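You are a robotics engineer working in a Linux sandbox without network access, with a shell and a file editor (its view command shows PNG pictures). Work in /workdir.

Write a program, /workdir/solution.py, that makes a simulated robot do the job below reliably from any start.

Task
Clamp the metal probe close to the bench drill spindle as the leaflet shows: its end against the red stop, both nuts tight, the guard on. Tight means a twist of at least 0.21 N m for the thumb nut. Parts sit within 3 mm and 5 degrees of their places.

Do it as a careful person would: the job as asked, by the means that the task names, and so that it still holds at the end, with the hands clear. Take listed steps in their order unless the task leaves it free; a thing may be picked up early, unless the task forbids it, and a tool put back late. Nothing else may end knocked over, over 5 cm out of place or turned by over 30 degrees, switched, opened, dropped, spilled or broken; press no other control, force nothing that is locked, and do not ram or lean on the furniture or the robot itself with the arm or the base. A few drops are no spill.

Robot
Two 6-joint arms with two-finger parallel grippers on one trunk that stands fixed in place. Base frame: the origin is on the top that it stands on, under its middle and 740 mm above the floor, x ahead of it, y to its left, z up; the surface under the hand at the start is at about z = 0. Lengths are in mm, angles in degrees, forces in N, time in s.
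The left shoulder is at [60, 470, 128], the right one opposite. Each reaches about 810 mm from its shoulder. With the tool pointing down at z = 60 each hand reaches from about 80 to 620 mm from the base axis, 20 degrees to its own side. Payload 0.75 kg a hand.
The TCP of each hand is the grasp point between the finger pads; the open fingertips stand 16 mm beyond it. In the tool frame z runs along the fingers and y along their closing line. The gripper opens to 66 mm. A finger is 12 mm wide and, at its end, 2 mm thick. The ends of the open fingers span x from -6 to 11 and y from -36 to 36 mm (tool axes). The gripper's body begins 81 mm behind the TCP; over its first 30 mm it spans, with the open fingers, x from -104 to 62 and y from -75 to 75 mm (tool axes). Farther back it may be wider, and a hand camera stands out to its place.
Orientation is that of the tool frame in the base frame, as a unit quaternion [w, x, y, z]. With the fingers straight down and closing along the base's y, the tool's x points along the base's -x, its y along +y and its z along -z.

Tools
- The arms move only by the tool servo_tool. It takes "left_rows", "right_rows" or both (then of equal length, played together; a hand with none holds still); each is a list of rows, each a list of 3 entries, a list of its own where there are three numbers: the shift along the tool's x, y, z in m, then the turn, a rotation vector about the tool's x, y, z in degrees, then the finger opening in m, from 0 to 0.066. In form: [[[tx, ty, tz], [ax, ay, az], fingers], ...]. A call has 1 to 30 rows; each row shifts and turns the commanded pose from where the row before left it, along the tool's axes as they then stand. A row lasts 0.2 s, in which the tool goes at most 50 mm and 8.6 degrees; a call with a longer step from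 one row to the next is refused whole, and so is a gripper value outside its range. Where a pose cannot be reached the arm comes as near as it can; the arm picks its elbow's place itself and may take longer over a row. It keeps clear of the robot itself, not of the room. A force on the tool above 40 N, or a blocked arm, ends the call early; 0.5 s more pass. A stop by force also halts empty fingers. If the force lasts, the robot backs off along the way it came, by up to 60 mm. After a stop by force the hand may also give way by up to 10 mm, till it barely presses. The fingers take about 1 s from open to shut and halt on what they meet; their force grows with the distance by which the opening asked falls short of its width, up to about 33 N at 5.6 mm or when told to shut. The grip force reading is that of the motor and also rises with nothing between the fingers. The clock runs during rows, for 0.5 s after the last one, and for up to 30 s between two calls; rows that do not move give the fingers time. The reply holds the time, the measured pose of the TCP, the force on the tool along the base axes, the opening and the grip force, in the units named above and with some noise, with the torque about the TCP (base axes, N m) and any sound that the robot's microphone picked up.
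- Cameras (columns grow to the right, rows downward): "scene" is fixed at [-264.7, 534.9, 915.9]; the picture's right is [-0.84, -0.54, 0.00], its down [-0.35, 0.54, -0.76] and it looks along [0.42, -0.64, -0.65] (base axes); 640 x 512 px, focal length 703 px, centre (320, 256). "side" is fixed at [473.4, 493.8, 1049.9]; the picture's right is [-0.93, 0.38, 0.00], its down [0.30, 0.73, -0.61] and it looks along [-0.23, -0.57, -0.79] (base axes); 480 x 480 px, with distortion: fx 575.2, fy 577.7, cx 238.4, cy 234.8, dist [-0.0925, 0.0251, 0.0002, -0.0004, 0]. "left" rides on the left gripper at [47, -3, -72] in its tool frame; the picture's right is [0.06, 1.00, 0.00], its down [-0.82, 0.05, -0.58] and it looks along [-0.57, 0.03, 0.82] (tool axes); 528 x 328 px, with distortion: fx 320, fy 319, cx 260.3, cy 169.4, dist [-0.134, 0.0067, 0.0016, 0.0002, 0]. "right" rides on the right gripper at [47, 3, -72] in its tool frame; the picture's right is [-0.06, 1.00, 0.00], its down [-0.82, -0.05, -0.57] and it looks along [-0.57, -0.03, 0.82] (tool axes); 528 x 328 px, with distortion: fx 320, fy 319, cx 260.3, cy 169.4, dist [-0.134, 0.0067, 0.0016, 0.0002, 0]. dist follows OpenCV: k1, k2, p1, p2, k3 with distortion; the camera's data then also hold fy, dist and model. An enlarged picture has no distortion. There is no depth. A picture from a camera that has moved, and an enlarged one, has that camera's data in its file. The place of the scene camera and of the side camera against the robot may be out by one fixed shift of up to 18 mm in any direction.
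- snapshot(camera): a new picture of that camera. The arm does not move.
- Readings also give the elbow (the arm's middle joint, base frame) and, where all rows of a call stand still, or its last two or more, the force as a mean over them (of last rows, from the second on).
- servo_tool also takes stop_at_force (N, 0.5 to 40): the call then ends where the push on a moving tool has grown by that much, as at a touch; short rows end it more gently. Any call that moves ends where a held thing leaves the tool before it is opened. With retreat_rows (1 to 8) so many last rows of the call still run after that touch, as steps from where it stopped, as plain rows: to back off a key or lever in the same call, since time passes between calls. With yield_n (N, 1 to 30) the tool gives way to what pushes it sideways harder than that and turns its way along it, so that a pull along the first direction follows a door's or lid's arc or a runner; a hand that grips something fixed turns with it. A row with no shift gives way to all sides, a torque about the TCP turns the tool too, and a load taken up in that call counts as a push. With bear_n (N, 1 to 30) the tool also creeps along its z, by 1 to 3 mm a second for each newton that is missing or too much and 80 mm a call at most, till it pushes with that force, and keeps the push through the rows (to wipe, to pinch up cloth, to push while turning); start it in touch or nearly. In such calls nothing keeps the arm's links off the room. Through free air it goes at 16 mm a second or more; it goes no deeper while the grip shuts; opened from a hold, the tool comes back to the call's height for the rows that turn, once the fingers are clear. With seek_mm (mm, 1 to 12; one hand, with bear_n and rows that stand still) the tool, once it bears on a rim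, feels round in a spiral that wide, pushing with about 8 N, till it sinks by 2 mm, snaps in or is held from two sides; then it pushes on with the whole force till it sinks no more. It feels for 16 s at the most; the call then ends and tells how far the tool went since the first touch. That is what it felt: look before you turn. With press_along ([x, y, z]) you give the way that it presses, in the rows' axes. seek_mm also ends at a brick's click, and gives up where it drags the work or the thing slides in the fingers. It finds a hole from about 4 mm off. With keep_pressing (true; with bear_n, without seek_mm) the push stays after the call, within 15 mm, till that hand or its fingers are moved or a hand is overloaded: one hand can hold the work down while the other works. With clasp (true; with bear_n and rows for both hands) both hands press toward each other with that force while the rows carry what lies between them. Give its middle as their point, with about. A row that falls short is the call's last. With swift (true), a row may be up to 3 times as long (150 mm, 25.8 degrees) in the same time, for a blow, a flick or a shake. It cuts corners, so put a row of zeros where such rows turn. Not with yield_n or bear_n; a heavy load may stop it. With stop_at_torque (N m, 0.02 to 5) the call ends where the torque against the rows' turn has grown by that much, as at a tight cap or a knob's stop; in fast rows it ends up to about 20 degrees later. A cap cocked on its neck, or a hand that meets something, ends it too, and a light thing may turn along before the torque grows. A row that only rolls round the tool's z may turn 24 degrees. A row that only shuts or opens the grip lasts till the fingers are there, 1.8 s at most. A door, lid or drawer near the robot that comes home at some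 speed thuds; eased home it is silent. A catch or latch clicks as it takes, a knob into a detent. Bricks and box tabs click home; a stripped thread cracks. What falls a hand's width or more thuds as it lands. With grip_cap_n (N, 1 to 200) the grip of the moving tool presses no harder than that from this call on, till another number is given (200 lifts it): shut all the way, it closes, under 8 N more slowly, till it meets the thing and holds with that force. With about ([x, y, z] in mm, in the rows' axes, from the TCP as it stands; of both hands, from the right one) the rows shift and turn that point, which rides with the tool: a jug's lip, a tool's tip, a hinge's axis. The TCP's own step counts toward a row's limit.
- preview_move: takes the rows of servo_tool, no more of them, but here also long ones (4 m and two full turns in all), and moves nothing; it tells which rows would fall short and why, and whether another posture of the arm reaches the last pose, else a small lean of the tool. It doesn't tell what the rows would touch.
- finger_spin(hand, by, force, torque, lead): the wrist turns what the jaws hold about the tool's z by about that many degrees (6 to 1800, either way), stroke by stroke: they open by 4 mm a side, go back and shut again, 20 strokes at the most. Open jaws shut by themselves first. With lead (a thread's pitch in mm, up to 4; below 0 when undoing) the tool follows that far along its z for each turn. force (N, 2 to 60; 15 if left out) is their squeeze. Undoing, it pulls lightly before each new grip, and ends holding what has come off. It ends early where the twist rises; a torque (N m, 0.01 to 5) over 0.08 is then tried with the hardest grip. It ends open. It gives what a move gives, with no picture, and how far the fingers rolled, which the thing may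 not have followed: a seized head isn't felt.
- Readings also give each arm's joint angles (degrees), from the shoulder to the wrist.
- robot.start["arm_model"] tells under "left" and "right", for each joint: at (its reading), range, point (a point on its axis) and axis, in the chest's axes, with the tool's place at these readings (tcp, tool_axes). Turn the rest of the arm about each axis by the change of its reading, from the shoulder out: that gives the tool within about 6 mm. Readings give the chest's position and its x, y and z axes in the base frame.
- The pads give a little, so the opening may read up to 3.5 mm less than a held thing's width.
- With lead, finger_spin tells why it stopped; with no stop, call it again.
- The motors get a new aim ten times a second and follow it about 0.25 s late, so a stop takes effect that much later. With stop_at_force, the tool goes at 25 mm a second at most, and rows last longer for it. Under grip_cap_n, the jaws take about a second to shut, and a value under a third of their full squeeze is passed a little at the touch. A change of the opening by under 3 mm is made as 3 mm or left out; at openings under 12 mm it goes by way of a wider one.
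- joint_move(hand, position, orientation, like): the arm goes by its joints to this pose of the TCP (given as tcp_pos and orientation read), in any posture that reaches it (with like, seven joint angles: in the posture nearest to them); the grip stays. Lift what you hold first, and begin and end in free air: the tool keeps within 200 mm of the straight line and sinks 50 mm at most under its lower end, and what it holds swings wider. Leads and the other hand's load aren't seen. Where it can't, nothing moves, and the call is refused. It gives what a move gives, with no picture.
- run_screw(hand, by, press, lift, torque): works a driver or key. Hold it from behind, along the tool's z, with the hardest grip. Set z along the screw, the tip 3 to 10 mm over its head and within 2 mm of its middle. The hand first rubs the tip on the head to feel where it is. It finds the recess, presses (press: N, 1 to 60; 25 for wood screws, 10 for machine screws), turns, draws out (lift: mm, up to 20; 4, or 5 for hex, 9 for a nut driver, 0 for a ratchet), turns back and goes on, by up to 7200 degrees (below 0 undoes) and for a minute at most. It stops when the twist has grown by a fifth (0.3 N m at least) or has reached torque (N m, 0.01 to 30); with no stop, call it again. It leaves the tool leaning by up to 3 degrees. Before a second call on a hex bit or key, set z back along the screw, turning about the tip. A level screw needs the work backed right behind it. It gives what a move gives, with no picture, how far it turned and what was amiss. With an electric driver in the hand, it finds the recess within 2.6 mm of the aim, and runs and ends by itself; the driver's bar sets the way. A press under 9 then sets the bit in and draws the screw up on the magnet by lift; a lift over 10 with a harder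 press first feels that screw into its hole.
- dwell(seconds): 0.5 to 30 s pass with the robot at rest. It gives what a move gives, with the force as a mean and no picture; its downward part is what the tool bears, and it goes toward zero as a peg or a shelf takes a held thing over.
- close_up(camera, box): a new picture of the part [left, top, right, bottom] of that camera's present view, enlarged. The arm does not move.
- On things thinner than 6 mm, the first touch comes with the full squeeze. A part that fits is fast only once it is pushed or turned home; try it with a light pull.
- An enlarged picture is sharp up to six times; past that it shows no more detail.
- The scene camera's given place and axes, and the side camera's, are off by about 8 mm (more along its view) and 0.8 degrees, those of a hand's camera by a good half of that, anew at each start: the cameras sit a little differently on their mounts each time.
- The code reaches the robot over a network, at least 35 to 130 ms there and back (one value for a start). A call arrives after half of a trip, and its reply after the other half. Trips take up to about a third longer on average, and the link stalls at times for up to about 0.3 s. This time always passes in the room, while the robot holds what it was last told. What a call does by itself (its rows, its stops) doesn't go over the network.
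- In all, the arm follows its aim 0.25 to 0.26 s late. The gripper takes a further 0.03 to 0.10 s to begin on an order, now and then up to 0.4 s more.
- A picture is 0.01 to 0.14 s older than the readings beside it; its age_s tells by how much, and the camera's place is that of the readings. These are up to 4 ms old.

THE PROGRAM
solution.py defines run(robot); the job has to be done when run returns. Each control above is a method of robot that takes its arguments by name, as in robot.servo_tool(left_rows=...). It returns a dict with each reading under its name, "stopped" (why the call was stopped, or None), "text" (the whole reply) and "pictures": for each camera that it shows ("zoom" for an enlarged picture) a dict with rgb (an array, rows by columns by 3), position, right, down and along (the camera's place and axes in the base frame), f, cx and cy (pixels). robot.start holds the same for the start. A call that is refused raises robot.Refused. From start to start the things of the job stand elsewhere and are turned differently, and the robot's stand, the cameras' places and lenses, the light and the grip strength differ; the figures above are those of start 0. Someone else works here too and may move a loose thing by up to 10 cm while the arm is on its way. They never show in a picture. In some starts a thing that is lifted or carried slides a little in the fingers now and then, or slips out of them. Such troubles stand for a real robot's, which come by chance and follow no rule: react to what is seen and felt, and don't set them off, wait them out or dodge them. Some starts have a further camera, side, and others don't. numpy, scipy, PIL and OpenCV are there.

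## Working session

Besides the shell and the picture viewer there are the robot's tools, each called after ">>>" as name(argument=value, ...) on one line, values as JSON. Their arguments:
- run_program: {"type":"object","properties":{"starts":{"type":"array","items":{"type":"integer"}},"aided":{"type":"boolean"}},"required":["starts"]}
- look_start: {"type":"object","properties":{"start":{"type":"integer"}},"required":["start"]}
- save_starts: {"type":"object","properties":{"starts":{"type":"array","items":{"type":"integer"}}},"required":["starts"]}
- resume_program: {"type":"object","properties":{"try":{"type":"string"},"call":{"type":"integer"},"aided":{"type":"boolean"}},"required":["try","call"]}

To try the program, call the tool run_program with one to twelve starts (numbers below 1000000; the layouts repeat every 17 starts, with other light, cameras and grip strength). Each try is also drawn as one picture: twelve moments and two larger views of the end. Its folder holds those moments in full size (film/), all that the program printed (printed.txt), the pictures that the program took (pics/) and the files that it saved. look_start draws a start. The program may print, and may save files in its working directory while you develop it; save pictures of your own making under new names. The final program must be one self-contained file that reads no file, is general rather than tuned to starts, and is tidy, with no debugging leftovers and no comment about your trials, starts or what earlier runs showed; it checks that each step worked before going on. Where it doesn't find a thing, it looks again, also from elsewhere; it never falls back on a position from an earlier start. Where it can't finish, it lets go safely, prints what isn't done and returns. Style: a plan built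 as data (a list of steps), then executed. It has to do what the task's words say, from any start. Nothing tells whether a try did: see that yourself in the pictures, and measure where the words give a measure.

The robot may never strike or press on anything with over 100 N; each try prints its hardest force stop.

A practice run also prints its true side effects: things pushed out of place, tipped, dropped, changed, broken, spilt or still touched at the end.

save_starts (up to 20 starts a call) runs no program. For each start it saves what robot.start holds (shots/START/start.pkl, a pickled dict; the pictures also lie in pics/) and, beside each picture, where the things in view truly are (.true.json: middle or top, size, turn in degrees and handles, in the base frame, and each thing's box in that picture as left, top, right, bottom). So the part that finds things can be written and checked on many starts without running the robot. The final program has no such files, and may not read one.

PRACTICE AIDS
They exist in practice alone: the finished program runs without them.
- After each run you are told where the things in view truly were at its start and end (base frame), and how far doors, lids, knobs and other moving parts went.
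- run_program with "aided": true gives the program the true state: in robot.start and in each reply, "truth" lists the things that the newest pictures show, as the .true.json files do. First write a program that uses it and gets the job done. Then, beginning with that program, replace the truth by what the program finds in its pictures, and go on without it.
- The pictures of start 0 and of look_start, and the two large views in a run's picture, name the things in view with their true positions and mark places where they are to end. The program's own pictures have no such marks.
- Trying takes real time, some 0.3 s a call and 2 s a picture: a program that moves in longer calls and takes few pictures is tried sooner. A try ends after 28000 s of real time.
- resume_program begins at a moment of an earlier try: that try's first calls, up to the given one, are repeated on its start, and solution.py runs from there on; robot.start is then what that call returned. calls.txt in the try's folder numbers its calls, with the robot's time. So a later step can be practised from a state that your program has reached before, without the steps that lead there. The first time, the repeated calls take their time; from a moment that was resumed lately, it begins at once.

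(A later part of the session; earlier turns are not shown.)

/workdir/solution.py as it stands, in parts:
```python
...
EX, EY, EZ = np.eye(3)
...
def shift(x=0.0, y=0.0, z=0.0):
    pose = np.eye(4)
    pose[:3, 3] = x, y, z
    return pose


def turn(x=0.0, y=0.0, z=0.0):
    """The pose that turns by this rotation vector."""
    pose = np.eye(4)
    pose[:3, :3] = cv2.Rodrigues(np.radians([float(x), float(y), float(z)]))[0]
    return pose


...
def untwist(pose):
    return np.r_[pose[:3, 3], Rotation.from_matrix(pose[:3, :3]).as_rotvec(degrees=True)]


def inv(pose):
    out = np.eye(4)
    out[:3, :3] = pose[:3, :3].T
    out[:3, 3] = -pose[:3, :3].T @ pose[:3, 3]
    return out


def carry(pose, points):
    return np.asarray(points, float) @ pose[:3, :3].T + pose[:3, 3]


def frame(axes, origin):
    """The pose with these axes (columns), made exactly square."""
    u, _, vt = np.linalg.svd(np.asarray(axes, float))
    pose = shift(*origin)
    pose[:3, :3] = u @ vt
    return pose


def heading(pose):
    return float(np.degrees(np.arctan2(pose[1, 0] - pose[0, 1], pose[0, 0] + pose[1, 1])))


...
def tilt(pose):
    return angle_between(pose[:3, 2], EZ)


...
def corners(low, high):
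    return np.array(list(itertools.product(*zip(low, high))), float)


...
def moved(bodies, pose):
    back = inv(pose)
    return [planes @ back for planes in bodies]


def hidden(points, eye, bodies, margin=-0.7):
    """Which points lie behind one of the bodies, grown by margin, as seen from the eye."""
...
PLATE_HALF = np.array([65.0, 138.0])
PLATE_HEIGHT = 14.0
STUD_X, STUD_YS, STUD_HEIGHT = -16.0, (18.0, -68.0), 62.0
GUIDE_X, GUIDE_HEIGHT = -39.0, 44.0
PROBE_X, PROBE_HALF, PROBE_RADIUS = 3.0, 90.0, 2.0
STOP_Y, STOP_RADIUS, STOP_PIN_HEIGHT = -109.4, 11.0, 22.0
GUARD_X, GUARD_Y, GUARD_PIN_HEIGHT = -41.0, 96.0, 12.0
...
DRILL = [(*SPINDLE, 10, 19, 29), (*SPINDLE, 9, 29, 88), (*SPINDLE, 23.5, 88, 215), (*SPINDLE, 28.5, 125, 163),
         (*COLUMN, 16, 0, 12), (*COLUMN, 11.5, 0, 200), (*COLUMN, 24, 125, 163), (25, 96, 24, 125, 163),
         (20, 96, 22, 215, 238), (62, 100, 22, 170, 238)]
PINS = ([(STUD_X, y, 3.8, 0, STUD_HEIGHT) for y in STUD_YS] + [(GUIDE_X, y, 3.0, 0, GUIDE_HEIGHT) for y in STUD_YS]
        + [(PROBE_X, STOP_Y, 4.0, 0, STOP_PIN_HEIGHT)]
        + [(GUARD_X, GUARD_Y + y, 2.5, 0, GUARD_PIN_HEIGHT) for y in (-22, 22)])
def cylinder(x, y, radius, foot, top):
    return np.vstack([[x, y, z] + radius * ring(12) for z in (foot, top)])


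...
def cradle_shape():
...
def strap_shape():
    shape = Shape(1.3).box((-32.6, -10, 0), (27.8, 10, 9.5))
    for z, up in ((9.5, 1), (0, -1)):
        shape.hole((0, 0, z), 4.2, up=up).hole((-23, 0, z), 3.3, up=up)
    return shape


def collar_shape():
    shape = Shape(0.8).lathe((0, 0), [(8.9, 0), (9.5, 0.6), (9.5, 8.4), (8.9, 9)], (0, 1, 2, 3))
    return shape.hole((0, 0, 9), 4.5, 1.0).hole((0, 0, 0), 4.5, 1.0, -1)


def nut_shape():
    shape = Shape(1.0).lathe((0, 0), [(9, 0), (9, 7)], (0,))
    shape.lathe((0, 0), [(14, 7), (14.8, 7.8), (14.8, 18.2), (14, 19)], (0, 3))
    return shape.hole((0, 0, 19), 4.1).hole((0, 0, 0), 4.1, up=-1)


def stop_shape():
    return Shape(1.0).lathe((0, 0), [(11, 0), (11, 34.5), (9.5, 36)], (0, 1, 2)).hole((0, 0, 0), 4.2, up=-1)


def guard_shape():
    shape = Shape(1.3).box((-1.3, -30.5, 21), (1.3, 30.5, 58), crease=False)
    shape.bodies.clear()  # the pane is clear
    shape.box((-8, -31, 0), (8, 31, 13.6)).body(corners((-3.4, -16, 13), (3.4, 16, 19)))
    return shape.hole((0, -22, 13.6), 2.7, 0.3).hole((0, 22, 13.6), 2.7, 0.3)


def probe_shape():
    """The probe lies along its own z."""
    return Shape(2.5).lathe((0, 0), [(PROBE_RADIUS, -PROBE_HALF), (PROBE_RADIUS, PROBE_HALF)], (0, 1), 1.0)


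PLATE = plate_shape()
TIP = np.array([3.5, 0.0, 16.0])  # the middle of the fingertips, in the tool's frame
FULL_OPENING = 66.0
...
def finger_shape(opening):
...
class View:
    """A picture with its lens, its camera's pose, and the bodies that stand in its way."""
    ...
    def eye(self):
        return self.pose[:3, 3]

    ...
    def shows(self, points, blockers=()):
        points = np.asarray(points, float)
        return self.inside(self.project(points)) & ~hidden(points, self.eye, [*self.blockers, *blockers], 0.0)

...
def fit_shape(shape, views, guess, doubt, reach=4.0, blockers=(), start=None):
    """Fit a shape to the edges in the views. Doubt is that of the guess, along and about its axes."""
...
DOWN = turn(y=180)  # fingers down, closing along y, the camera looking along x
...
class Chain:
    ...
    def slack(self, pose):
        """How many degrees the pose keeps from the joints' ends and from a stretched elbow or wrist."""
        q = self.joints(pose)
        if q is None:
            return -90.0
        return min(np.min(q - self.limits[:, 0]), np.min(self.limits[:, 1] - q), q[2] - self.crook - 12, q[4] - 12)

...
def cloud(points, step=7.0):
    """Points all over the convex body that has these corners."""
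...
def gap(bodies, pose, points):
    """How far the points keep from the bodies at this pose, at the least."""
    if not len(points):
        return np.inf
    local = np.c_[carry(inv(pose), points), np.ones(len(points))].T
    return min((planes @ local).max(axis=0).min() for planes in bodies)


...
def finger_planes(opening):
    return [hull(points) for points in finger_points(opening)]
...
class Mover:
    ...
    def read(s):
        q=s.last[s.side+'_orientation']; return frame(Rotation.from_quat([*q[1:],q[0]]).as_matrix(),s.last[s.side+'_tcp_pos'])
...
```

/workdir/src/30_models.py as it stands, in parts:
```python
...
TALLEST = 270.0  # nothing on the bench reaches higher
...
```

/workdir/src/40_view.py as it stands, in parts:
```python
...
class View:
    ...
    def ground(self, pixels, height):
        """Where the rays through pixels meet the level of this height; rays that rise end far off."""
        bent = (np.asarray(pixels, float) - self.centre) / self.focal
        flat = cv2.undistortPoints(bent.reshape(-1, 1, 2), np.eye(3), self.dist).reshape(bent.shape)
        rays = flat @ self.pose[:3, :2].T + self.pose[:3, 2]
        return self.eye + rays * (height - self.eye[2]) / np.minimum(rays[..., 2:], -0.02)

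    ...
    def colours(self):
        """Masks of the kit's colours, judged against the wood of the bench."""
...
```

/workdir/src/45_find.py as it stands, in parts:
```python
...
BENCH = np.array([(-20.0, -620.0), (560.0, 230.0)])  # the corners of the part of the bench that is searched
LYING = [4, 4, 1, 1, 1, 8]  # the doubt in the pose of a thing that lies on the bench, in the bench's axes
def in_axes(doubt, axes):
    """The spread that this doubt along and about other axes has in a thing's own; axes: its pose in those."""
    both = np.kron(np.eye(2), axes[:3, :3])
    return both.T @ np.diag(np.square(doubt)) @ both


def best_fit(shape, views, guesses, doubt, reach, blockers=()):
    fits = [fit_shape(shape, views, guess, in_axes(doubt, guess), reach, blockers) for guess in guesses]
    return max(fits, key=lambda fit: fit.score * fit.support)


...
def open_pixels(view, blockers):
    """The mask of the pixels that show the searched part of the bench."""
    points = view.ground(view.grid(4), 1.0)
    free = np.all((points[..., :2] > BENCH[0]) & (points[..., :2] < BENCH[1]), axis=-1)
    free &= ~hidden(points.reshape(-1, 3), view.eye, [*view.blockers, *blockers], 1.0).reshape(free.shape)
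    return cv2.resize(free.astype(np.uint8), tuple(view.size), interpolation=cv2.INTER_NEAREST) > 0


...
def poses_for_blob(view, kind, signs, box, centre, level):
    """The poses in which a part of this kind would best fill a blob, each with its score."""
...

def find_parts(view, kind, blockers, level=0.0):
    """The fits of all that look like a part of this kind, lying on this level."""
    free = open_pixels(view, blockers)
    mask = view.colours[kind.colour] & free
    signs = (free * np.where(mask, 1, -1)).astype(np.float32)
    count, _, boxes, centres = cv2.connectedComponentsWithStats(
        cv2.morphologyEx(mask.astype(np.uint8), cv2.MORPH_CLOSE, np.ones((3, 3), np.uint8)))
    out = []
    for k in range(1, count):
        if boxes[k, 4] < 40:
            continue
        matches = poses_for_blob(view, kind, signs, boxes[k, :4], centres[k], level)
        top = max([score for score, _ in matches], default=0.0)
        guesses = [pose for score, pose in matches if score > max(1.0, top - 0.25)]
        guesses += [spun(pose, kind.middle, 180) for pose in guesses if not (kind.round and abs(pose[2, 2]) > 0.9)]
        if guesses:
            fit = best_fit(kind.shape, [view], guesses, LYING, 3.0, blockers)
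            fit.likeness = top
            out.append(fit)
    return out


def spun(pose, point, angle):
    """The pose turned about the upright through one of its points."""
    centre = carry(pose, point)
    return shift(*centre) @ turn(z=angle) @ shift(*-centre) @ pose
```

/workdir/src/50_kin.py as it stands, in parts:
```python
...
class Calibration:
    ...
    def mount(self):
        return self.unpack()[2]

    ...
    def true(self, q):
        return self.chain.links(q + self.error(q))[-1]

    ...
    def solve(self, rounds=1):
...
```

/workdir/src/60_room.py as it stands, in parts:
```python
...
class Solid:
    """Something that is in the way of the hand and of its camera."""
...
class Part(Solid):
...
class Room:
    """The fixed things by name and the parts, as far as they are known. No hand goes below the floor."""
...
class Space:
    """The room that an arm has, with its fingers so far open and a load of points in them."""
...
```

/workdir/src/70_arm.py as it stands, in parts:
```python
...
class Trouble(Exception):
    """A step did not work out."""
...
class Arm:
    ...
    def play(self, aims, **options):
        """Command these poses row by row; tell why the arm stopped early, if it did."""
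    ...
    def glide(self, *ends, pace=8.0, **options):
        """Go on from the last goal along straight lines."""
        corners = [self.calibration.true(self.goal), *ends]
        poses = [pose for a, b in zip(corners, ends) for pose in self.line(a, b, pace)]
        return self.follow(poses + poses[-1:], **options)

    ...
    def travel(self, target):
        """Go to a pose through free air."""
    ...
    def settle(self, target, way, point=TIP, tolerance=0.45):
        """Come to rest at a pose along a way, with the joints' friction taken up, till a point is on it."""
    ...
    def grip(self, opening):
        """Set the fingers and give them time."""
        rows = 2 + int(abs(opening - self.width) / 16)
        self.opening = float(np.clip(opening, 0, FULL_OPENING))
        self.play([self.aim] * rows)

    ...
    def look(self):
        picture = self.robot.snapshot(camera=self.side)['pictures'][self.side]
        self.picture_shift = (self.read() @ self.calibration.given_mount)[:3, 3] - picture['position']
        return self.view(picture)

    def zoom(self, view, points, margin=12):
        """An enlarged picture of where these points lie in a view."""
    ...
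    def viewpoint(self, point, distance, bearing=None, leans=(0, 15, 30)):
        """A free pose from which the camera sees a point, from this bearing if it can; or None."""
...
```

```bash
cd /workdir; cat > src/35_kinds.py <<'E'
class Kind:
    """A kind of part: its looks, the ways in which it can lie, and the ways to hold it.

    The first rest is the way it comes. A pinch is a point, the way along which the fingers close
    on it, and the width between them.
    """

    def __init__(self, name, count, shape, colour, rests, symmetries, pinches, painted=None):
        self.name, self.count, self.shape, self.colour = name, count, shape, colour
        self.symmetries, self.pinches = symmetries, pinches
        self.round = len(symmetries) > 2
        self.painted = shape.points if painted is None else painted
        self.rests = [shift(z=-carry(rest, shape.points)[:, 2].min()) @ rest for rest in rests]
        self.middle = (shape.points.min(axis=0) + shape.points.max(axis=0)) / 2
        self.cloud = cloud(shape.points, 4.0)


UPRIGHT, OVERTURNED, ON_SIDE, ON_OTHER_SIDE = np.eye(4), turn(x=180), turn(x=90), turn(x=-90)
ROUND = [turn(z=angle) for angle in range(0, 360, 15)]

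CRADLE = Kind('cradle', 2, cradle_shape(), 'black', [UPRIGHT, OVERTURNED, ON_SIDE, ON_OTHER_SIDE], [UPRIGHT],
              [((-3, 0, 12), EY, 28)])
STRAP = Kind('strap', 2, strap_shape(), 'grey', [UPRIGHT, OVERTURNED, ON_SIDE, ON_OTHER_SIDE], [UPRIGHT],
             [((-3, 0, 4.8), EY, 20)])
COLLAR = Kind('collar', 2, collar_shape(), 'black', [UPRIGHT, ON_SIDE], ROUND, [((0, 0, 4.8), EY, 19)])
NUT = Kind('thumb nut', 2, nut_shape(), 'yellow', [UPRIGHT, OVERTURNED, ON_SIDE], ROUND, [((0, 0, 12), EY, 29.6)])
STOP = Kind('end stop', 1, stop_shape(), 'red', [UPRIGHT, OVERTURNED, ON_SIDE], ROUND, [((0, 0, 18), EY, 22)])
GUARD = Kind('guard', 1, guard_shape(), 'yellow', [UPRIGHT, turn(y=98)], [UPRIGHT, turn(z=180)],
             [((0, 0, 7), EY, 62)], painted=corners((-8, -31, 0), (8, 31, 13.6)))
PROBE = Kind('probe', 1, probe_shape(), 'grey', [ON_SIDE], [UPRIGHT, turn(y=180)], [((0, -2, 14), EX, 4)])
PROBE.rests.insert(0, shift(z=24) @ PROBE.rests[0])  # on its wooden rest
KINDS = [CRADLE, STRAP, COLLAR, NUT, STOP, GUARD, PROBE]


E
python3 - <<'E'
s=open('/workdir/src/45_find.py').read()
a=s.index('def find_parts'); b=s.index('def spun')
s=s[:a]+'''def find_parts(view, kinds, blockers, level=0.0):
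    """All that look like parts of these kinds, lying on this level, as (merit, kind, pose)."""
    free = open_pixels(view, blockers)
    out = []
    for kind in kinds:
        mask = view.colours[kind.colour] & free
        signs = (free * np.where(mask, 1, -1)).astype(np.float32)
        _, _, boxes, centres = cv2.connectedComponentsWithStats(
            cv2.morphologyEx(mask.astype(np.uint8), cv2.MORPH_CLOSE, np.ones((3, 3), np.uint8)))
        for box, centre in zip(boxes[1:], centres[1:]):
            matches = poses_for_blob(view, kind, signs, box[:4], centre, level) if box[4] > 40 else []
            top = max([score for score, _ in matches], default=0.0)
            options = []
            for likeness, guess in matches:
                if likeness > max(1.15, top - 0.2):
                    flips = (0,) if kind.round and abs(guess[2, 2]) > 0.9 else (0, 180)
                    fit = best_fit(kind.shape, [view], [spun(guess, kind.middle, a) for a in flips], LYING, 3.0, blockers)
                    usual = abs(guess[2, 3] - kind.rests[0][2, 3] - level) < 1 and guess[2, 2] > -0.1
                    options.append((likeness * fit.score * (1.15 if usual else 1.0), kind, fit.pose))
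            out += sorted(options, key=lambda option: -option[0])[:1]
    return sorted(out, key=lambda option: -option[0])


def find_leaflet(views, blockers, behind):
    """The pose of the middle of the leaflet's foot, which stands behind this x; or None."""
    feet = []
    for view in views:
        pixels = view.grid(4)
        points = view.ground(pixels, 0.0)
        mask = view.colours['grey'][2::4, 2::4] & (points[..., 0] > behind) & (points[..., 1] < BENCH[1, 1] - 200)
        mask &= ~hidden(points.reshape(-1, 3), view.eye, [*view.blockers, *blockers], 6.0).reshape(mask.shape)
        _, labels, boxes, _ = cv2.connectedComponentsWithStats(
            cv2.morphologyEx(mask.astype(np.uint8), cv2.MORPH_OPEN, np.ones((5, 5), np.uint8)))
        feet += [points[labels == k] for k in range(1, len(boxes)) if boxes[k, 4] > 500]
    if not feet:
        return None
    feet = np.vstack(feet)
    near = feet[feet[:, 0] < np.percentile(feet[:, 0], 0.5) + 60]
    middle = near.mean(axis=0)
    depth, yaw = max((np.percentile((near - middle) @ turn(z=yaw)[:3, 0], 1), yaw) for yaw in range(-15, 16))
    return shift(*middle) @ turn(z=yaw) @ shift(depth - 4)


'''+s[b:]
open('/workdir/src/45_find.py','w').write(s)
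E
cat > src/80_bench.py <<'E'
# --------------------------------------------------------------------------- getting to know the bench

LEAFLET = [np.array([(x, y, z) for y in (-330, 300) for x, z in ((0, 0), (135, TALLEST), (150, TALLEST), (15, 0))])]
ARM_FOOT = [cylinder(0, 0, 104, 0, 9), cylinder(0, 0, 66, 0, 80), cylinder(0, 0, 50, 80, 170)]
MAST = [cylinder(0, 0, 50, 0, 500)]
PROBE_REST = [corners((-22, -26, z - 8), (22, 2, z + 8)) for z in (-55, 55)] + [corners((-22, -26, -70), (22, -20, 70))]
NEIGHBOURS = [corners((375, 100, 0), (430, 280, 130))]


class Bench:
    """Keeps the room up to date from what the arm's camera sees."""

    CLUTTER = 130.0  # the height to keep above while the parts are not yet known

    def __init__(self, robot):
        self.room = Room()
        self.arm = Arm(robot, 'right', self.room)
        self.room.fixed['foot'] = Solid.of(ARM_FOOT, shift(*self.arm.chain.shoulder[:2]))
        self.room.fixed['mast'] = Solid.of(MAST, step=14)

    @property
    def plate(self):
        return self.room.fixed['plate'].pose

    def loose(self, kind=None):
        return [part for part in self.room.parts
                if not part.mounted and part is not self.arm.held and kind in (None, part.kind)]

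    def missing(self):
        return [kind for kind in KINDS if sum(part.kind is kind for part in self.room.parts) < kind.count]

    # ----- calibration

    def sight_fingers(self):
        """Learn how the camera sits on the hand."""
        arm, calibration = self.arm, self.arm.calibration
        for opening in (25, FULL_OPENING):
            arm.grip(opening)
            arm.play([arm.aim] * 2)
            shape = finger_shape(arm.width)
            views = [arm.look()]
            views.append(arm.zoom(views[0], carry(arm.pose, shape.edges[:, :3]), 30))
            views = [View(view.picture, calibration.mount) for view in views]
            starts = [shift(*calibration.mount[:3, :3] @ v) for v in itertools.product((-3, 3), (-3, 3), (-8, 0, 8))]
            fit = max((fit_shape(shape, views, np.eye(4), [8, 8, 8, 0.5, 0.5, 0.5], 4, start=start)
                       for start in [np.eye(4), *starts]), key=lambda fit: fit.support)
            log('fingers', untwist(fit.pose), round(fit.score, 2))  #dev
            if fit.score > 0.6:
                calibration.add(None, calibration.mount, fit)
                calibration.solve(2)

    def sight_plate(self, view, afresh=False):
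        """Calibrate the arm further by the plate, if the view shows enough of it."""
        calibration = self.arm.calibration
        if afresh:
            fit = find_plate(view)
        else:
            early = len(calibration.sights) < 7
            doubt, reach = ([10, 10, 10, 3, 3, 3], 8) if early else ([2, 2, 2, 0.7, 0.7, 0.7], 2)
            blockers = self.room.bodies(self.room.fixed['plate'])
            fit = fit_shape(PLATE, [view], self.plate, doubt, reach, blockers)
            log('  plate', untwist(inv(self.plate) @ fit.pose), round(fit.score, 2), round(fit.support))  #dev
        if fit.score < 0.52 or fit.support < 100:
            return False
        if 'plate' not in self.room.fixed:
            calibration.values[18:] = *fit.pose[:2, 3], heading(fit.pose)
            bodies = [cylinder(*body) for body in DRILL + PINS] + [corners((*-PLATE_HALF, -PLATE_HEIGHT), (*PLATE_HALF, 0))]
            self.room.fixed['plate'] = Solid.of(bodies, step=6)
        calibration.add(self.arm.picture_readings, view.pose, fit)
        calibration.solve(3 if len(calibration.sights) < 7 else 1)
        self.room.fixed['plate'].pose = calibration.plate
        return True

    def look_at(self, point, distance, bearing=None, leans=(0, 15, 30)):
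        """A view of a point, or None where the arm cannot get one."""
        pose = self.arm.viewpoint(np.asarray(point, float), distance, bearing, leans)
        if pose is None:
            return None
        self.arm.travel(pose)
        return self.arm.look()

    def find_plate(self):
        ahead = self.arm.chain.shoulder * [1, 1, 0]
        for leans, bearing, reach in itertools.product(((0, 15), (15, 30)), (35, 60, 10, -20), (400, 300, 500)):
            view = self.look_at(ahead + reach * turn(z=bearing)[:3, 0], 450, bearing, leans)
            if view is not None and self.sight_plate(view, afresh=True):
                return
        raise Trouble("the drill's plate is nowhere to be seen")

    def survey(self):
        self.sight_fingers()
        self.find_plate()
        behind = carry(self.plate, corners((*-PLATE_HALF, 0), (*PLATE_HALF, 0)))[:, 0].max()
        self.room.fixed['leaflet'] = Solid.of(LEAFLET, shift(behind, self.plate[1, 3] - 70), 14)
        self.room.floor = self.CLUTTER
        seen = []
        for bearing, lean in ((20, 0), (-10, -25), (-40, 0), (60, -30), (90, 0), (110, 30), (150, 15), (170, 35)):
            view = self.look_at(carry(self.plate, (-5, -20, 0)), 250, heading(self.plate) + bearing, (lean, lean / 2))
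            if view is not None:
                self.sight_plate(view) or self.sight_plate(view, afresh=True)
                seen.append((view, self.arm.picture_readings))
        if len(self.arm.calibration.sights) < 6:
            raise Trouble('the plate shows too poorly to calibrate the arm')
        log('calibration', self.arm.calibration.values)  #dev
        for view, readings in seen:
            view.pose = self.arm.calibration.true(readings) @ self.arm.calibration.mount
        leaflet = find_leaflet([view for view, _ in seen], self.room.bodies(self.room.fixed['leaflet']), behind)
        if leaflet is not None:
            self.room.fixed['leaflet'].pose = leaflet
        log('leaflet', leaflet is not None and untwist(leaflet))  #dev
        self.room.fixed['neighbours'] = Solid.of(NEIGHBOURS)
        self.search(self.plate[:3, 3], self.missing)
        self.room.floor = 0.0

    # ----- parts

    def search(self, around, wanted):
        """Look the bench over, outward from a point and then from other sides, till nothing is wanted."""
        floor, self.room.floor = self.room.floor, max(self.room.floor, 60.0)
        grid = np.array([(x, y, 0.0) for x, y in itertools.product(*(np.arange(a + 50, b, 50) for a, b in BENCH.T))])
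        grid = grid[np.argsort(np.linalg.norm(grid - around, axis=1))]
        fixed = self.room.bodies(*self.room.parts)
        grid = grid[[not hidden(point[None], point + 400 * EZ, fixed, 15.0)[0] for point in grid]]
        for aside in (0, 70, -70):
            left = grid
            while len(left) and wanted():
                bearing = np.degrees(np.arctan2(*(left[0] - self.arm.chain.shoulder)[1::-1]))
                near = left[np.linalg.norm(left - left[0], axis=1) < 130].mean(axis=0)
                view = self.look_at(near, 320, bearing + aside, (15, 0, 30))
                left = left[1:]
                if view is not None:
                    self.sight_plate(view)
                    self.notice(view)
                    left = left[[not self.in_sight(view, corners(p - (30, 30, 0), p + 30), fixed) for p in left]]
        self.room.floor = floor

    @staticmethod
    def in_sight(view, points, blockers):
        return view.shows(points, blockers).all() and np.linalg.norm(points[0] - view.eye) < 480

    def notice(self, view):
        """Bring the loose parts up to date with a view."""
        loose = self.loose()
        kinds = [kind for kind in KINDS if kind in self.missing() or self.loose(kind)]
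        found = find_parts(view, kinds, self.room.bodies(*loose, self.room.fixed.get('rest')))
        found = [Part(kind, pose, merit * min(1.2, (350 / np.linalg.norm(pose[:3, 3] - view.eye)) ** 0.5))
                 for merit, kind, pose in found if merit > 0.7]
        log('  found', [(p.kind.name, p.middle.round().tolist(), round(tilt(p.pose)), round(p.merit, 2)) for p in found])  #dev
        for part in loose:
            points = carry(part.pose, part.kind.painted) + 0.5 * EZ
            if (self.in_sight(view, points, self.room.bodies(part, self.room.fixed.get('rest')))
                    and not any(new.kind is part.kind and self.overlap(new, part) for new in found)):
                log('  gone', part.kind.name, part.middle)  #dev
                self.room.parts.remove(part)
        for new in found:
            rivals = [part for part in self.loose() if self.overlap(new, part)]
            if all(new.merit > part.merit for part in rivals):
                same = [part for part in rivals if part.kind is new.kind][:1]
                self.room.parts = [part for part in self.room.parts if part in same or part not in rivals]
                if same:
                    same[0].pose, same[0].merit = new.pose, new.merit
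                else:
                    self.room.parts.append(new)
        for probe in self.loose(PROBE):
            if probe.middle[2] > 20:
                self.room.fixed['rest'] = Solid.of(PROBE_REST, probe.pose, 5)

    @staticmethod
    def overlap(a, b):
        reach = 60 if a.kind is b.kind is PROBE else 15
        return (np.linalg.norm((a.middle - b.middle)[:2]) < reach
                or gap(a.bodies, a.pose, carry(b.pose, b.points)) < -3)


E
cat > src/90_job.py <<'E'
# --------------------------------------------------------------------------- handling parts


class Grasp(NamedTuple):
    """A way to hold a part: the tool's pose in the part's frame."""
    tool: np.ndarray
    width: float
    lean: float

    @property
    def opening(self):
        return min(self.width + 14, FULL_OPENING)


def grasps(kind):
    """All ways to hold a kind; the lean is toward the side without the camera, from upright."""
    up = kind.rests[0][2, :3]
    for (point, closing, width), side, lean in itertools.product(kind.pinches, (1, -1), range(-50, 51, 5)):
        upright = frame(np.c_[np.cross(side * closing, up), side * closing, up], point)
        yield Grasp(upright @ turn(y=lean) @ DOWN @ shift(*-TIP), width, lean)


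def back(pose, distance):
    return pose @ shift(z=-distance)


def raised(pose, height):
    return shift(z=height) @ pose


class Fitter:
    """Takes parts up and puts them where they belong."""

    STANDOFF = 55.0  # from where the hand looks at a part before it takes it
    HOVER = 25.0  # how high over its pin a part arrives

    def __init__(self, bench):
        self.bench, self.arm, self.room = bench, bench.arm, bench.room

    # ----- choosing

    def best_side(self, kind, pose, grasp, space, poses_of):
        """The ease and the pose of the tool on the best side of a part that looks alike from several."""
        tools = [pose @ symmetry @ grasp.tool for symmetry in kind.symmetries]
        tools = sorted(tools, key=lambda tool: -self.arm.chain.slack(tool))
        best = (-np.inf, None)
        for tool in tools:
            best = max(best, (space.ease(poses_of(tool)), tool), key=lambda option: option[0])
            if best[0] >= 12:
                break
        return best

    def pick_side(self, part, grasp):
        space = self.arm.space(grasp.opening, [part])
        return self.best_side(part.kind, part.pose, grasp, space, lambda tool: [
            tool, back(tool, 20), back(tool, self.STANDOFF), raised(tool, 40)])

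    def place_side(self, step, grasp):
        space = Space(self.arm.chain, self.room.points(self.arm.held), 0.0, grasp.opening)
        rise = step.rise + self.HOVER
        return self.best_side(step.kind, self.bench.plate @ step.goal, grasp, space, lambda tool: [
            tool, raised(tool, rise / 2), raised(tool, rise), back(tool, self.STANDOFF)])

    def choose(self, step, parts):
        """The best part and grasp for a step, or None."""
        best = (-np.inf, None)
        for grasp in sorted(grasps(step.kind), key=lambda grasp: abs(grasp.lean - step.lean)):
            cost = abs(grasp.lean - step.lean) / 12
            ease = self.place_side(step, grasp)[0] if 12 - cost > best[0] else -1
            for part in parts if ease >= 0 else []:
                both = min(ease, self.pick_side(part, grasp)[0])
                if both >= 0 and both - cost > best[0]:
                    best = (both - cost, (part, grasp))
        log('choose', best[0], best[1] and (best[1][0].middle, best[1][1].lean))  #dev
        return best[1]

    # ----- measuring

    def views_of(self, part):
        view = self.arm.look()
        return [view, self.arm.zoom(view, carry(part.pose, part.kind.shape.points))]

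    def measure(self, part, views):
        """Fit a part that lies on the bench; tell how far it is from where it was thought to be."""
        fit = best_fit(part.kind.shape, views, [part.pose], [4, 4, 0.7, 1, 1, 8], 2.5, self.room.bodies(part))
        moved_by = np.linalg.norm(carry(fit.pose, part.kind.middle) - part.middle)
        log('  measure', untwist(fit.pose), round(fit.score, 2), round(moved_by, 1))  #dev
        if fit.score < 0.4:
            return np.inf
        part.pose = fit.pose
        return moved_by

    def measure_held(self):
        """Fit the part in the fingers; tell how far it has slid."""
        arm, part = self.arm, self.arm.held
        part.pose = arm.pose @ arm.in_hand
        views = self.views_of(part)
        tool = views[0].pose @ inv(arm.calibration.mount)
        for view in views:
            view.blockers = moved(finger_planes(round(arm.width + 2)), tool)
            view.pose = views[0].pose
        guess = tool @ arm.in_hand
        fit = fit_shape(part.kind.shape, views, guess, in_axes([2, 1, 2, 1.5, 3, 1.5], arm.in_hand), 2.0)
        change = untwist(inv(guess) @ fit.pose)
        log('  held', change, round(fit.score, 2), 'width', arm.width)  #dev
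        if fit.score < 0.3:
            raise Trouble(f'the {part.kind.name} is not in the fingers as it should be')
        arm.in_hand, part.pose = inv(tool) @ fit.pose, fit.pose
        self.bench.sight_plate(views[0])
        return np.linalg.norm(change[:3]) + 0.3 * np.linalg.norm(change[3:])

    # ----- picking

    def pick(self, part, grasp):
        arm = self.arm
        arm.grip(FULL_OPENING)
        arm.travel(back(self.pick_side(part, grasp)[1], self.STANDOFF))
        views = self.views_of(part)
        if self.measure(part, views) > 12:
            self.bench.notice(views[0])
            raise Trouble(f'the {part.kind.name} is not where it was')
        tool = min((part.pose @ s @ grasp.tool for s in part.kind.symmetries),
                   key=lambda tool: np.linalg.norm(untwist(inv(arm.pose) @ tool)[3:]))
        arm.opening = grasp.opening
        arm.glide(back(tool, 35))
        arm.settle(back(tool, 22), tool[:3, 2], tolerance=0.7)
        before = part.pose
        if self.measure(part, self.views_of(part)) > 3:
            arm.glide(back(tool, self.STANDOFF))
            raise Trouble(f'the {part.kind.name} has moved')
        tool = part.pose @ inv(before) @ tool
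        arm.glide(tool, pace=4)
        log('  at grasp', untwist(inv(tool) @ arm.pose), carry(arm.pose, TIP))  #dev
        arm.grip(0)
        log('  gripped', arm.width, arm.reply['right_finger_force'], untwist(inv(tool) @ arm.pose))  #dev
        if abs(arm.width - grasp.width + 1.5) > 3:
            arm.grip(grasp.opening)
            arm.glide(back(tool, self.STANDOFF))
            raise Trouble(f'the fingers missed the {part.kind.name}')
        arm.held, arm.in_hand = part, inv(arm.pose) @ part.pose
        arm.glide(raised(tool, 40), pace=6)
        self.measure_held()

    def release(self, grasp):
        arm = self.arm
        arm.held.pose, arm.held = arm.pose @ arm.in_hand, None
        arm.grip(grasp.opening)
        arm.glide(back(arm.calibration.true(arm.goal), self.STANDOFF))

    # ----- fitting

    def seat(self, step, tool):
        """The pose of the tool, near this one, that has the held part in its place."""
        goal = self.bench.plate @ step.goal
        options = [goal @ symmetry @ inv(self.arm.in_hand) for symmetry in step.kind.symmetries]
        return min(options, key=lambda option: np.linalg.norm(untwist(inv(tool) @ option)[3:]))

    def height(self, step):
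        """How far the held part stands above its place."""
        return (self.arm.pose @ self.arm.in_hand)[2, 3] - (self.bench.plate @ step.goal)[2, 3]

    def line_up(self, step, grasp):
        """Bring the held part to rest just over its pin; give the tool's pose with the part in its place."""
        arm = self.arm
        tool = self.seat(step, self.place_side(step, grasp)[1])
        arm.travel(raised(tool, step.rise + self.HOVER))
        self.measure_held()
        for _ in range(4):
            tool = self.seat(step, tool)
            arm.settle(raised(tool, step.rise + 4), -EZ, arm.in_hand[:3, 3])
            if self.measure_held() < 0.8:
                break
        return tool

    def slide_on(self, step, grasp):
        arm = self.arm
        tool = self.line_up(step, grasp)
        for depth in [*(entry - 8 for entry in step.entries), -4]:
            arm.glide(raised(tool, depth), pace=4)
            log('  down', depth, round(self.height(step), 1), untwist(inv(self.bench.plate @ step.goal) @ arm.pose @ arm.in_hand), arm.reply['right_ft_force'])  #dev
            if self.height(step) > max(depth, 0) + 4:
                raise Trouble(f'the {step.kind.name} does not go onto its pin')
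        self.finish(step, grasp, tool)

    def lay_in(self, step, grasp):
        arm = self.arm
        tool = self.line_up(step, grasp)
        along = self.bench.plate[:3, 1]
        arm.glide(shift(*4 * along) @ raised(tool, step.rise), shift(*4 * along) @ raised(tool, 0.5), pace=3)
        log('  down', untwist(inv(self.bench.plate @ step.goal) @ arm.pose @ arm.in_hand), arm.reply['right_ft_force'])  #dev
        arm.glide(shift(*-3 * along) @ raised(tool, 0), pace=2)
        log('  slid', untwist(inv(self.bench.plate @ step.goal) @ arm.pose @ arm.in_hand), arm.reply['right_ft_force'])  #dev
        self.finish(step, grasp, tool)

    def finish(self, step, grasp, tool):
        arm, part = self.arm, self.arm.held
        arm.glide(tool)
        self.release(grasp)
        arm.grip(FULL_OPENING)
        goal = self.bench.plate @ step.goal
        fit = fit_shape(part.kind.shape, self.views_of(part), part.pose, [2, 2, 2, 2, 2, 3], 2.0, self.room.bodies(part))
        log('  result', untwist(inv(goal) @ fit.pose), round(fit.score, 2))  #dev
        part.pose, part.mounted = goal, True

    def screw_on(self, step, grasp):
        raise Trouble('not yet')

    def do(self, step):
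        choice = self.choose(step, self.bench.loose(step.kind))
        if choice is None:
            raise Trouble(f'there is no way to hold the {step.kind.name}')
        self.pick(*choice)
        step.action(self, step, choice[1])


# --------------------------------------------------------------------------- the job


class Step(NamedTuple):
    title: str
    action: Callable
    kind: Kind
    goal: np.ndarray  # the part's pose on the plate
    entries: tuple  # the heights over its place at which the part meets its pins
    lean: float = 35.0  # the lean of the hand that shows the part best

    @property
    def rise(self):
        return self.entries[0]


def on_studs(title, action, kind, level, pins):
    return [Step(f'{title} {which}', action, kind, shift(STUD_X, y, level), tuple(top - level for top in pins))
            for which, y in zip(('by the drill', 'by the end stop'), STUD_YS)]


PLAN = [
    *on_studs('the cradle', Fitter.slide_on, CRADLE, 0.0, (STUD_HEIGHT, GUIDE_HEIGHT)),
    Step('the end stop', Fitter.slide_on, STOP, shift(PROBE_X, STOP_Y), (STOP_PIN_HEIGHT,), lean=0.0),
    Step('the probe', Fitter.lay_in, PROBE, shift(PROBE_X, STOP_Y + STOP_RADIUS + PROBE_HALF, 23.3) @ ON_SIDE, (16,), 10.0),
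    *on_studs('the strap', Fitter.slide_on, STRAP, 25.3, (STUD_HEIGHT, GUIDE_HEIGHT)),
    *on_studs('the collar', Fitter.slide_on, COLLAR, 35.0, (STUD_HEIGHT,)),
    *on_studs('the thumb nut', Fitter.screw_on, NUT, 44.0, (STUD_HEIGHT,)),
    Step('the guard', Fitter.slide_on, GUARD, shift(GUARD_X, GUARD_Y), (GUARD_PIN_HEIGHT,), lean=45.0),
]


def run(robot):
    bench = Bench(robot)
    DEV['robot'], DEV['bench'] = robot, bench  #dev
    fitter = Fitter(bench)
    try:
        bench.survey()
        for step in PLAN:
            log('=====', step.title, bench.arm.reply['clock'])  #dev
            fitter.do(step)
    except Trouble as trouble:
        print('Not done:', trouble)
    finally:  #dev
        save_dumps()  #dev
E
cat > dev/hooks.py <<'E'
import pickle
np.set_printoptions(precision=2, suppress=True, linewidth=220)
DEV = {'dumps': [], 'last': ''}
def log(*a):
    DEV['last'] = ' '.join(str(x) for x in a)[:60]
    print(*a)
def dump(view, tool, arm):
    room = arm.room
    DEV['dumps'].append(dict(pic={k: v for k, v in view.picture.items()}, pose=view.pose, tool=tool, width=arm.width, tag=DEV['last'], clock=arm.reply['clock'],
        plate=arm.calibration.plate, held=arm.held and arm.held.kind.name, in_hand=arm.in_hand,
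        parts=[(p.kind.name, p.pose, p.mounted, p is arm.held) for p in room.parts]))
    print('      #%d' % (len(DEV['dumps']) - 1), end=' ')
def save_dumps():
    pickle.dump(DEV['dumps'], open('dumps.pkl', 'wb'))
    print('\n' + ' ' * 3000)
E
cat > dev/mk.sh <<'E'
#!/bin/bash
cd /workdir
if [ "$1" = final ]; then cat src/[0-9]*.py | grep -v '#dev$' > solution.py
elif [ -z "$1" ]; then cat src/[0-9]*.py dev/hooks.py > solution.py
else cat src/[0-9]*.py dev/hooks.py "$@" > solution.py; fi
python3 -m py_compile solution.py && echo built $(wc -l < solution.py)
E
dev/mk.sh; python3 -c "
import time;t=time.time()
import solution;print(time.time()-t)"
```

```text
built 1567
0.5539736747741699
```

>>> run_program(starts=[1])

```text
start 1: the program ran to its end; ended at 126 s after 75 calls; force stops 0; side effects: none; picture: runs/010_start1/film.png
truly, at the start (base frame, mm): probe cradle middle [269.0, 36.0, 12.0], turned -94.0 degrees; strap clamp middle [156.0, -315.0, 5.0], turned -95.0 degrees; clamp collar middle [285.0, -383.0, 5.0], turned 84.0 degrees; probe cradle middle [232.0, -56.0, 12.0], turned -75.0 degrees; strap clamp middle [215.0, -398.0, 5.0], turned -66.0 degrees; clamp collar middle [365.0, -481.0, 5.0], turned 105.0 degrees; end stop middle [307.0, -28.0, 18.0], turned 114.0 degrees; spark guard middle [391.0, 5.0, 29.0], turned -96.0 degrees; short metal probe middle [198.0, -195.0, 26.0], turned -85.0 degrees; thumb nut middle [361.0, -409.0, 10.0], turned 81.0 degrees; thumb nut middle [286.0, -503.0, 10.0], turned 66.0 degrees; cylinder barrel middle [430.0, 485.0, 35.0], turned -90.0 degrees; rear head middle [237.0, 479.0, 12.0], turned -85.0 degrees; knurled bolt middle [401.0, 257.0, 67.0], turned 90.0 degrees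; piston middle [420.0, 565.0, 56.0], turned -90.0 degrees; leaflet middle [524.0, -312.0, 133.0], turned -95.0 degrees
truly, at the end (base frame, mm): probe cradle middle [195.0, -17.0, 12.0], turned -104.0 degrees; strap clamp middle [156.0, -315.0, 5.0], turned -95.0 degrees; clamp collar middle [285.0, -383.0, 5.0], turned 84.0 degrees; probe cradle middle [310.0, -195.0, 28.0], turned -90.0 degrees; strap clamp middle [215.0, -398.0, 5.0], turned -66.0 degrees; clamp collar middle [365.0, -481.0, 5.0], turned 105.0 degrees; end stop middle [307.0, -28.0, 18.0], turned 114.0 degrees; spark guard middle [391.0, 5.0, 29.0], turned -96.0 degrees; short metal probe middle [198.0, -195.0, 26.0], turned -85.0 degrees; thumb nut middle [361.0, -409.0, 10.0], turned 81.0 degrees; thumb nut middle [286.0, -503.0, 10.0], turned 66.0 degrees; guide bush middle [235.0, 170.0, 11.0], turned 90.0 degrees; wiper ring middle [310.0, 175.0, 5.0], turned -90.0 degrees; knurled bolt middle [401.0, 124.0, 67.0], turned 90.0 degrees; knurled bolt middle [400.0, 168.0, 67.0], turned 90.0 degrees; front head middle [245.0, 250.0, 11.0], turned -94.0 degrees
```

```bash
cd /workdir && ls && ls src dev runs && cat runs/010_start1/printed.txt | head -150
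```

```text
__pycache__
dev
ov.py
pics
runs
shots
solution.py
src
start0
dev:
base.py
c1.py
c2.py
cal.py
cal_008_start1.pkl
cal_008_start2.pkl
cal_008_start3.pkl
cal_008_start4.pkl
d1.py
d2.py
dry.py
e1.py
e2.py
e3.py
e4.py
e5.py
g1.py
hooks.py
k1.py
k2.py
k3.py
k4.py
k_008_start1.pkl
k_008_start2.pkl
k_008_start3.pkl
k_008_start4.pkl
lib.py
m1.py
mk.sh
mont.py
mover.py
pp.pkl
pp2.pkl
pp3.pkl
show.py
t1.py
t2.py
t3.py
t4.py
t5.py
t6.py
t7.py
t8.py
t9.py
v1.py
v2.py
v3.py
v4.py
v5.py
v6.py

runs:
002_start0
003_start0
004_start0
005_start0
006_start0
007_start0
008_start1
008_start2
008_start3
008_start4
009_start1
010_start1

src:
10_geom.py
20_shape.py
30_models.py
35_kinds.py
40_view.py
45_find.py
50_kin.py
60_room.py
70_arm.py
80_bench.py
90_job.py
      #0       #1 fingers [-6.8   1.19  2.43 -0.37 -0.21 -0.12] 0.91
      #2       #3 fingers [-0.03 -0.04  0.03 -0.11 -0.12  0.04] 0.9
      #4       #5   plate [-1.81 -0.4   1.21 -0.25 -0.17 -0.12] 0.67 323
      #6   plate [ 0.19 -0.   -0.8  -0.63 -0.   -0.4 ] 0.65 366
      #7   plate [-0.42  0.26 -0.32  0.13  0.04 -0.04] 0.68 338
      #8   plate [ 0.18 -0.37  0.48 -0.19  0.    0.01] 0.64 333
      #9   plate [0.32 0.25 0.05 0.06 0.02 0.1 ] 0.71 359
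      #10   plate [ 0.3  -0.56  0.39 -0.   -0.04  0.01] 0.72 323
      #11   plate [ 0.21 -0.5  -0.14  0.08  0.02 -0.05] 0.75 359
      #12   plate [ 0.7  -0.02 -0.08  0.09  0.17 -0.08] 0.71 264
calibration [   0.     -0.14    0.26    1.22   -1.72   -1.07    0.     -0.01   -0.      0.2     0.17    0.02   -1.84   -3.62   -5.91    0.16    0.11   -0.21  330.14 -209.43    0.45]
leaflet [ 430.21 -272.97   -0.      0.      0.     -4.  ]
      #13   plate [-0.57  0.36 -0.2  -0.07 -0.32 -0.03] 0.66 351
  found [('cradle', [234.0, -53.0, 10.0], 1, np.float64(1.18)), ('end stop', [309.0, -24.0, 17.0], 1, np.float64(1.1)), ('thumb nut', [364.0, -404.0, 9.0], 1, np.float64(0.99)), ('collar', [289.0, -379.0, 4.0], 0, np.float64(0.99)), ('probe', [204.0, -192.0, 2.0], 90, np.float64(0.93))]
      #14   plate [-0.57 -0.44  0.6  -0.02 -0.21 -0.02] 0.62 334
  found [('strap', [220.0, -396.0, 4.0], 0, np.float64(1.38)), ('thumb nut', [289.0, -500.0, 9.0], 0, np.float64(1.21)), ('strap', [159.0, -314.0, 5.0], 0, np.float64(1.07)), ('collar', [288.0, -381.0, 4.0], 0, np.float64(0.99))]
      #15   plate [-0.56  0.1   0.52  0.08  0.1   0.1 ] 0.73 198
  found [('collar', [288.0, -381.0, 4.0], 1, np.float64(1.33)), ('thumb nut', [365.0, -406.0, 8.0], 0, np.float64(1.09)), ('thumb nut', [290.0, -499.0, 8.0], 0, np.float64(1.04)), ('collar', [368.0, -477.0, 4.0], 1, np.float64(0.98)), ('strap', [219.0, -395.0, 5.0], 1, np.float64(0.95))]
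      #16   plate [0.1  0.06 0.57 0.06 0.   0.09] 0.72 274
  found [('collar', [289.0, -380.0, 4.0], 1, np.float64(1.44)), ('thumb nut', [365.0, -406.0, 9.0], 0, np.float64(1.24)), ('thumb nut', [290.0, -499.0, 9.0], 0, np.float64(1.16))]
      #17   plate [-0.03 -0.54  0.59 -0.    0.04 -0.03] 0.67 203
  found [('strap', [220.0, -396.0, 4.0], 0, np.float64(1.28)), ('thumb nut', [365.0, -406.0, 9.0], 0, np.float64(1.06)), ('strap', [160.0, -314.0, 5.0], 0, np.float64(1.09)), ('collar', [288.0, -381.0, 4.0], 1, np.float64(0.98))]
      #18   plate [ 0.26 -0.25 -0.04 -0.07  0.15 -0.03] 0.65 161
  found [('cradle', [270.0, 38.0, 10.0], 0, np.float64(1.43)), ('end stop', [309.0, -25.0, 17.0], 1, np.float64(1.22)), ('guard', [392.0, 8.0, 28.0], 1, np.float64(1.03))]
===== the cradle by the drill 64.4
choose 12.0 (array([233.8 , -52.7 ,  10.16]), 35)
      #19       #20   measure [236.75 -52.83  -3.88   0.86  -2.53  15.56] 0.66 2.7
  settle 0 [ 1.52 -0.71 -0.91] 0.27 [ 0.03 -0.18 -0.16  0.45 -0.38 -0.1 ]
  settle 1 [-0.22  0.16 -0.59] 0.09 [ 0.19 -0.33 -0.12  0.51 -0.46 -0.05]
      #21       #22   measure [235.68 -53.49  -2.95   0.42  -0.69  15.64] 0.7 1.3
  at grasp [ 1.22 -1.51  0.41  0.25 -0.12  0.04] [233.39 -52.56   9.37]
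  gripped 27.9 33.4 [ 1.69 -1.72  0.59  0.2  -0.25  0.27]
      #23       #24   held [-0.09  1.49  0.22 -0.32  0.54 -0.55] 0.73 width 27.9
  plate [-0.16 -0.54 -0.28 -0.01 -0.03 -0.13] 0.81 83
      #25       #26   held [-0.03  0.01  0.02 -0.01  0.37  0.13] 0.68 width 27.9
  plate [ 0.36 -0.39 -0.43  0.13  0.01 -0.03] 0.71 190
  settle 0 [ 0.39 -0.    1.89] 0.34 [ 0.11 -0.45 -0.08 -0.21 -0.27  0.16]
  settle 1 [ 1.2  -0.   -0.18] 0.41 [ 0.06 -0.22 -0.1   0.02 -0.35  0.2 ]
  settle 2 [-0.56  0.8  -0.23] 0.35 [ 0.14 -0.51  0.19  0.03 -0.63  0.07]
  settle 3 [-0.36  0.04  0.98] 0.3 [ 0.13 -0.45  0.11  0.   -0.41  0.09]
      #27       #28   held [-0.05  0.03  0.1  -0.08 -0.03  0.06] 0.7 width 27.9
  plate [ 0.47 -0.33 -0.21  0.16 -0.03 -0.01] 0.7 208
  down 54.0 55.5 [ 0.38 -0.37 55.48  0.08 -0.28  0.13] [-0.2, 2.1, 1.5]
  down 36.0 36.3 [-0.05 -0.47 36.34 -0.09  0.04 -0.23] [-0.7, 0.8, 1.9]
  down -4 -0.7 [ 0.03 -0.43 -0.74 -0.04  0.1  -0.45] [-6.3, -4.6, 9.7]
      #29       #30   result [ 0.73  0.17 -1.16  0.   -0.61 -0.01] 0.75
===== the cradle by the end stop 117.4
choose 11.583333333333334 (array([269.86,  38.08,  10.13]), 30)
      #31       #32   measure [269.47  39.08  -1.81   0.19  -0.56  -1.12] 0.02 1.8
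  found []
Not done: the cradle is not where it was

                                                                                                                                                                                                                                                                                                                                                                                                                                                                                                                                                                                                                                                                                                                                                                                                                                                                                                                                                                                                                                                                                                                                                                                                                                                                                                                                                                                                                                                                                                                                                                                                                                                                                                                                                                                                                                                                                                                                                                                                                                                                                                                                                                                                                                                                                                                                                                                                                                           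                                                                                                                                                                                                                                                                                                                                                                                                                                                                                                                                                                                                                                                                             
```

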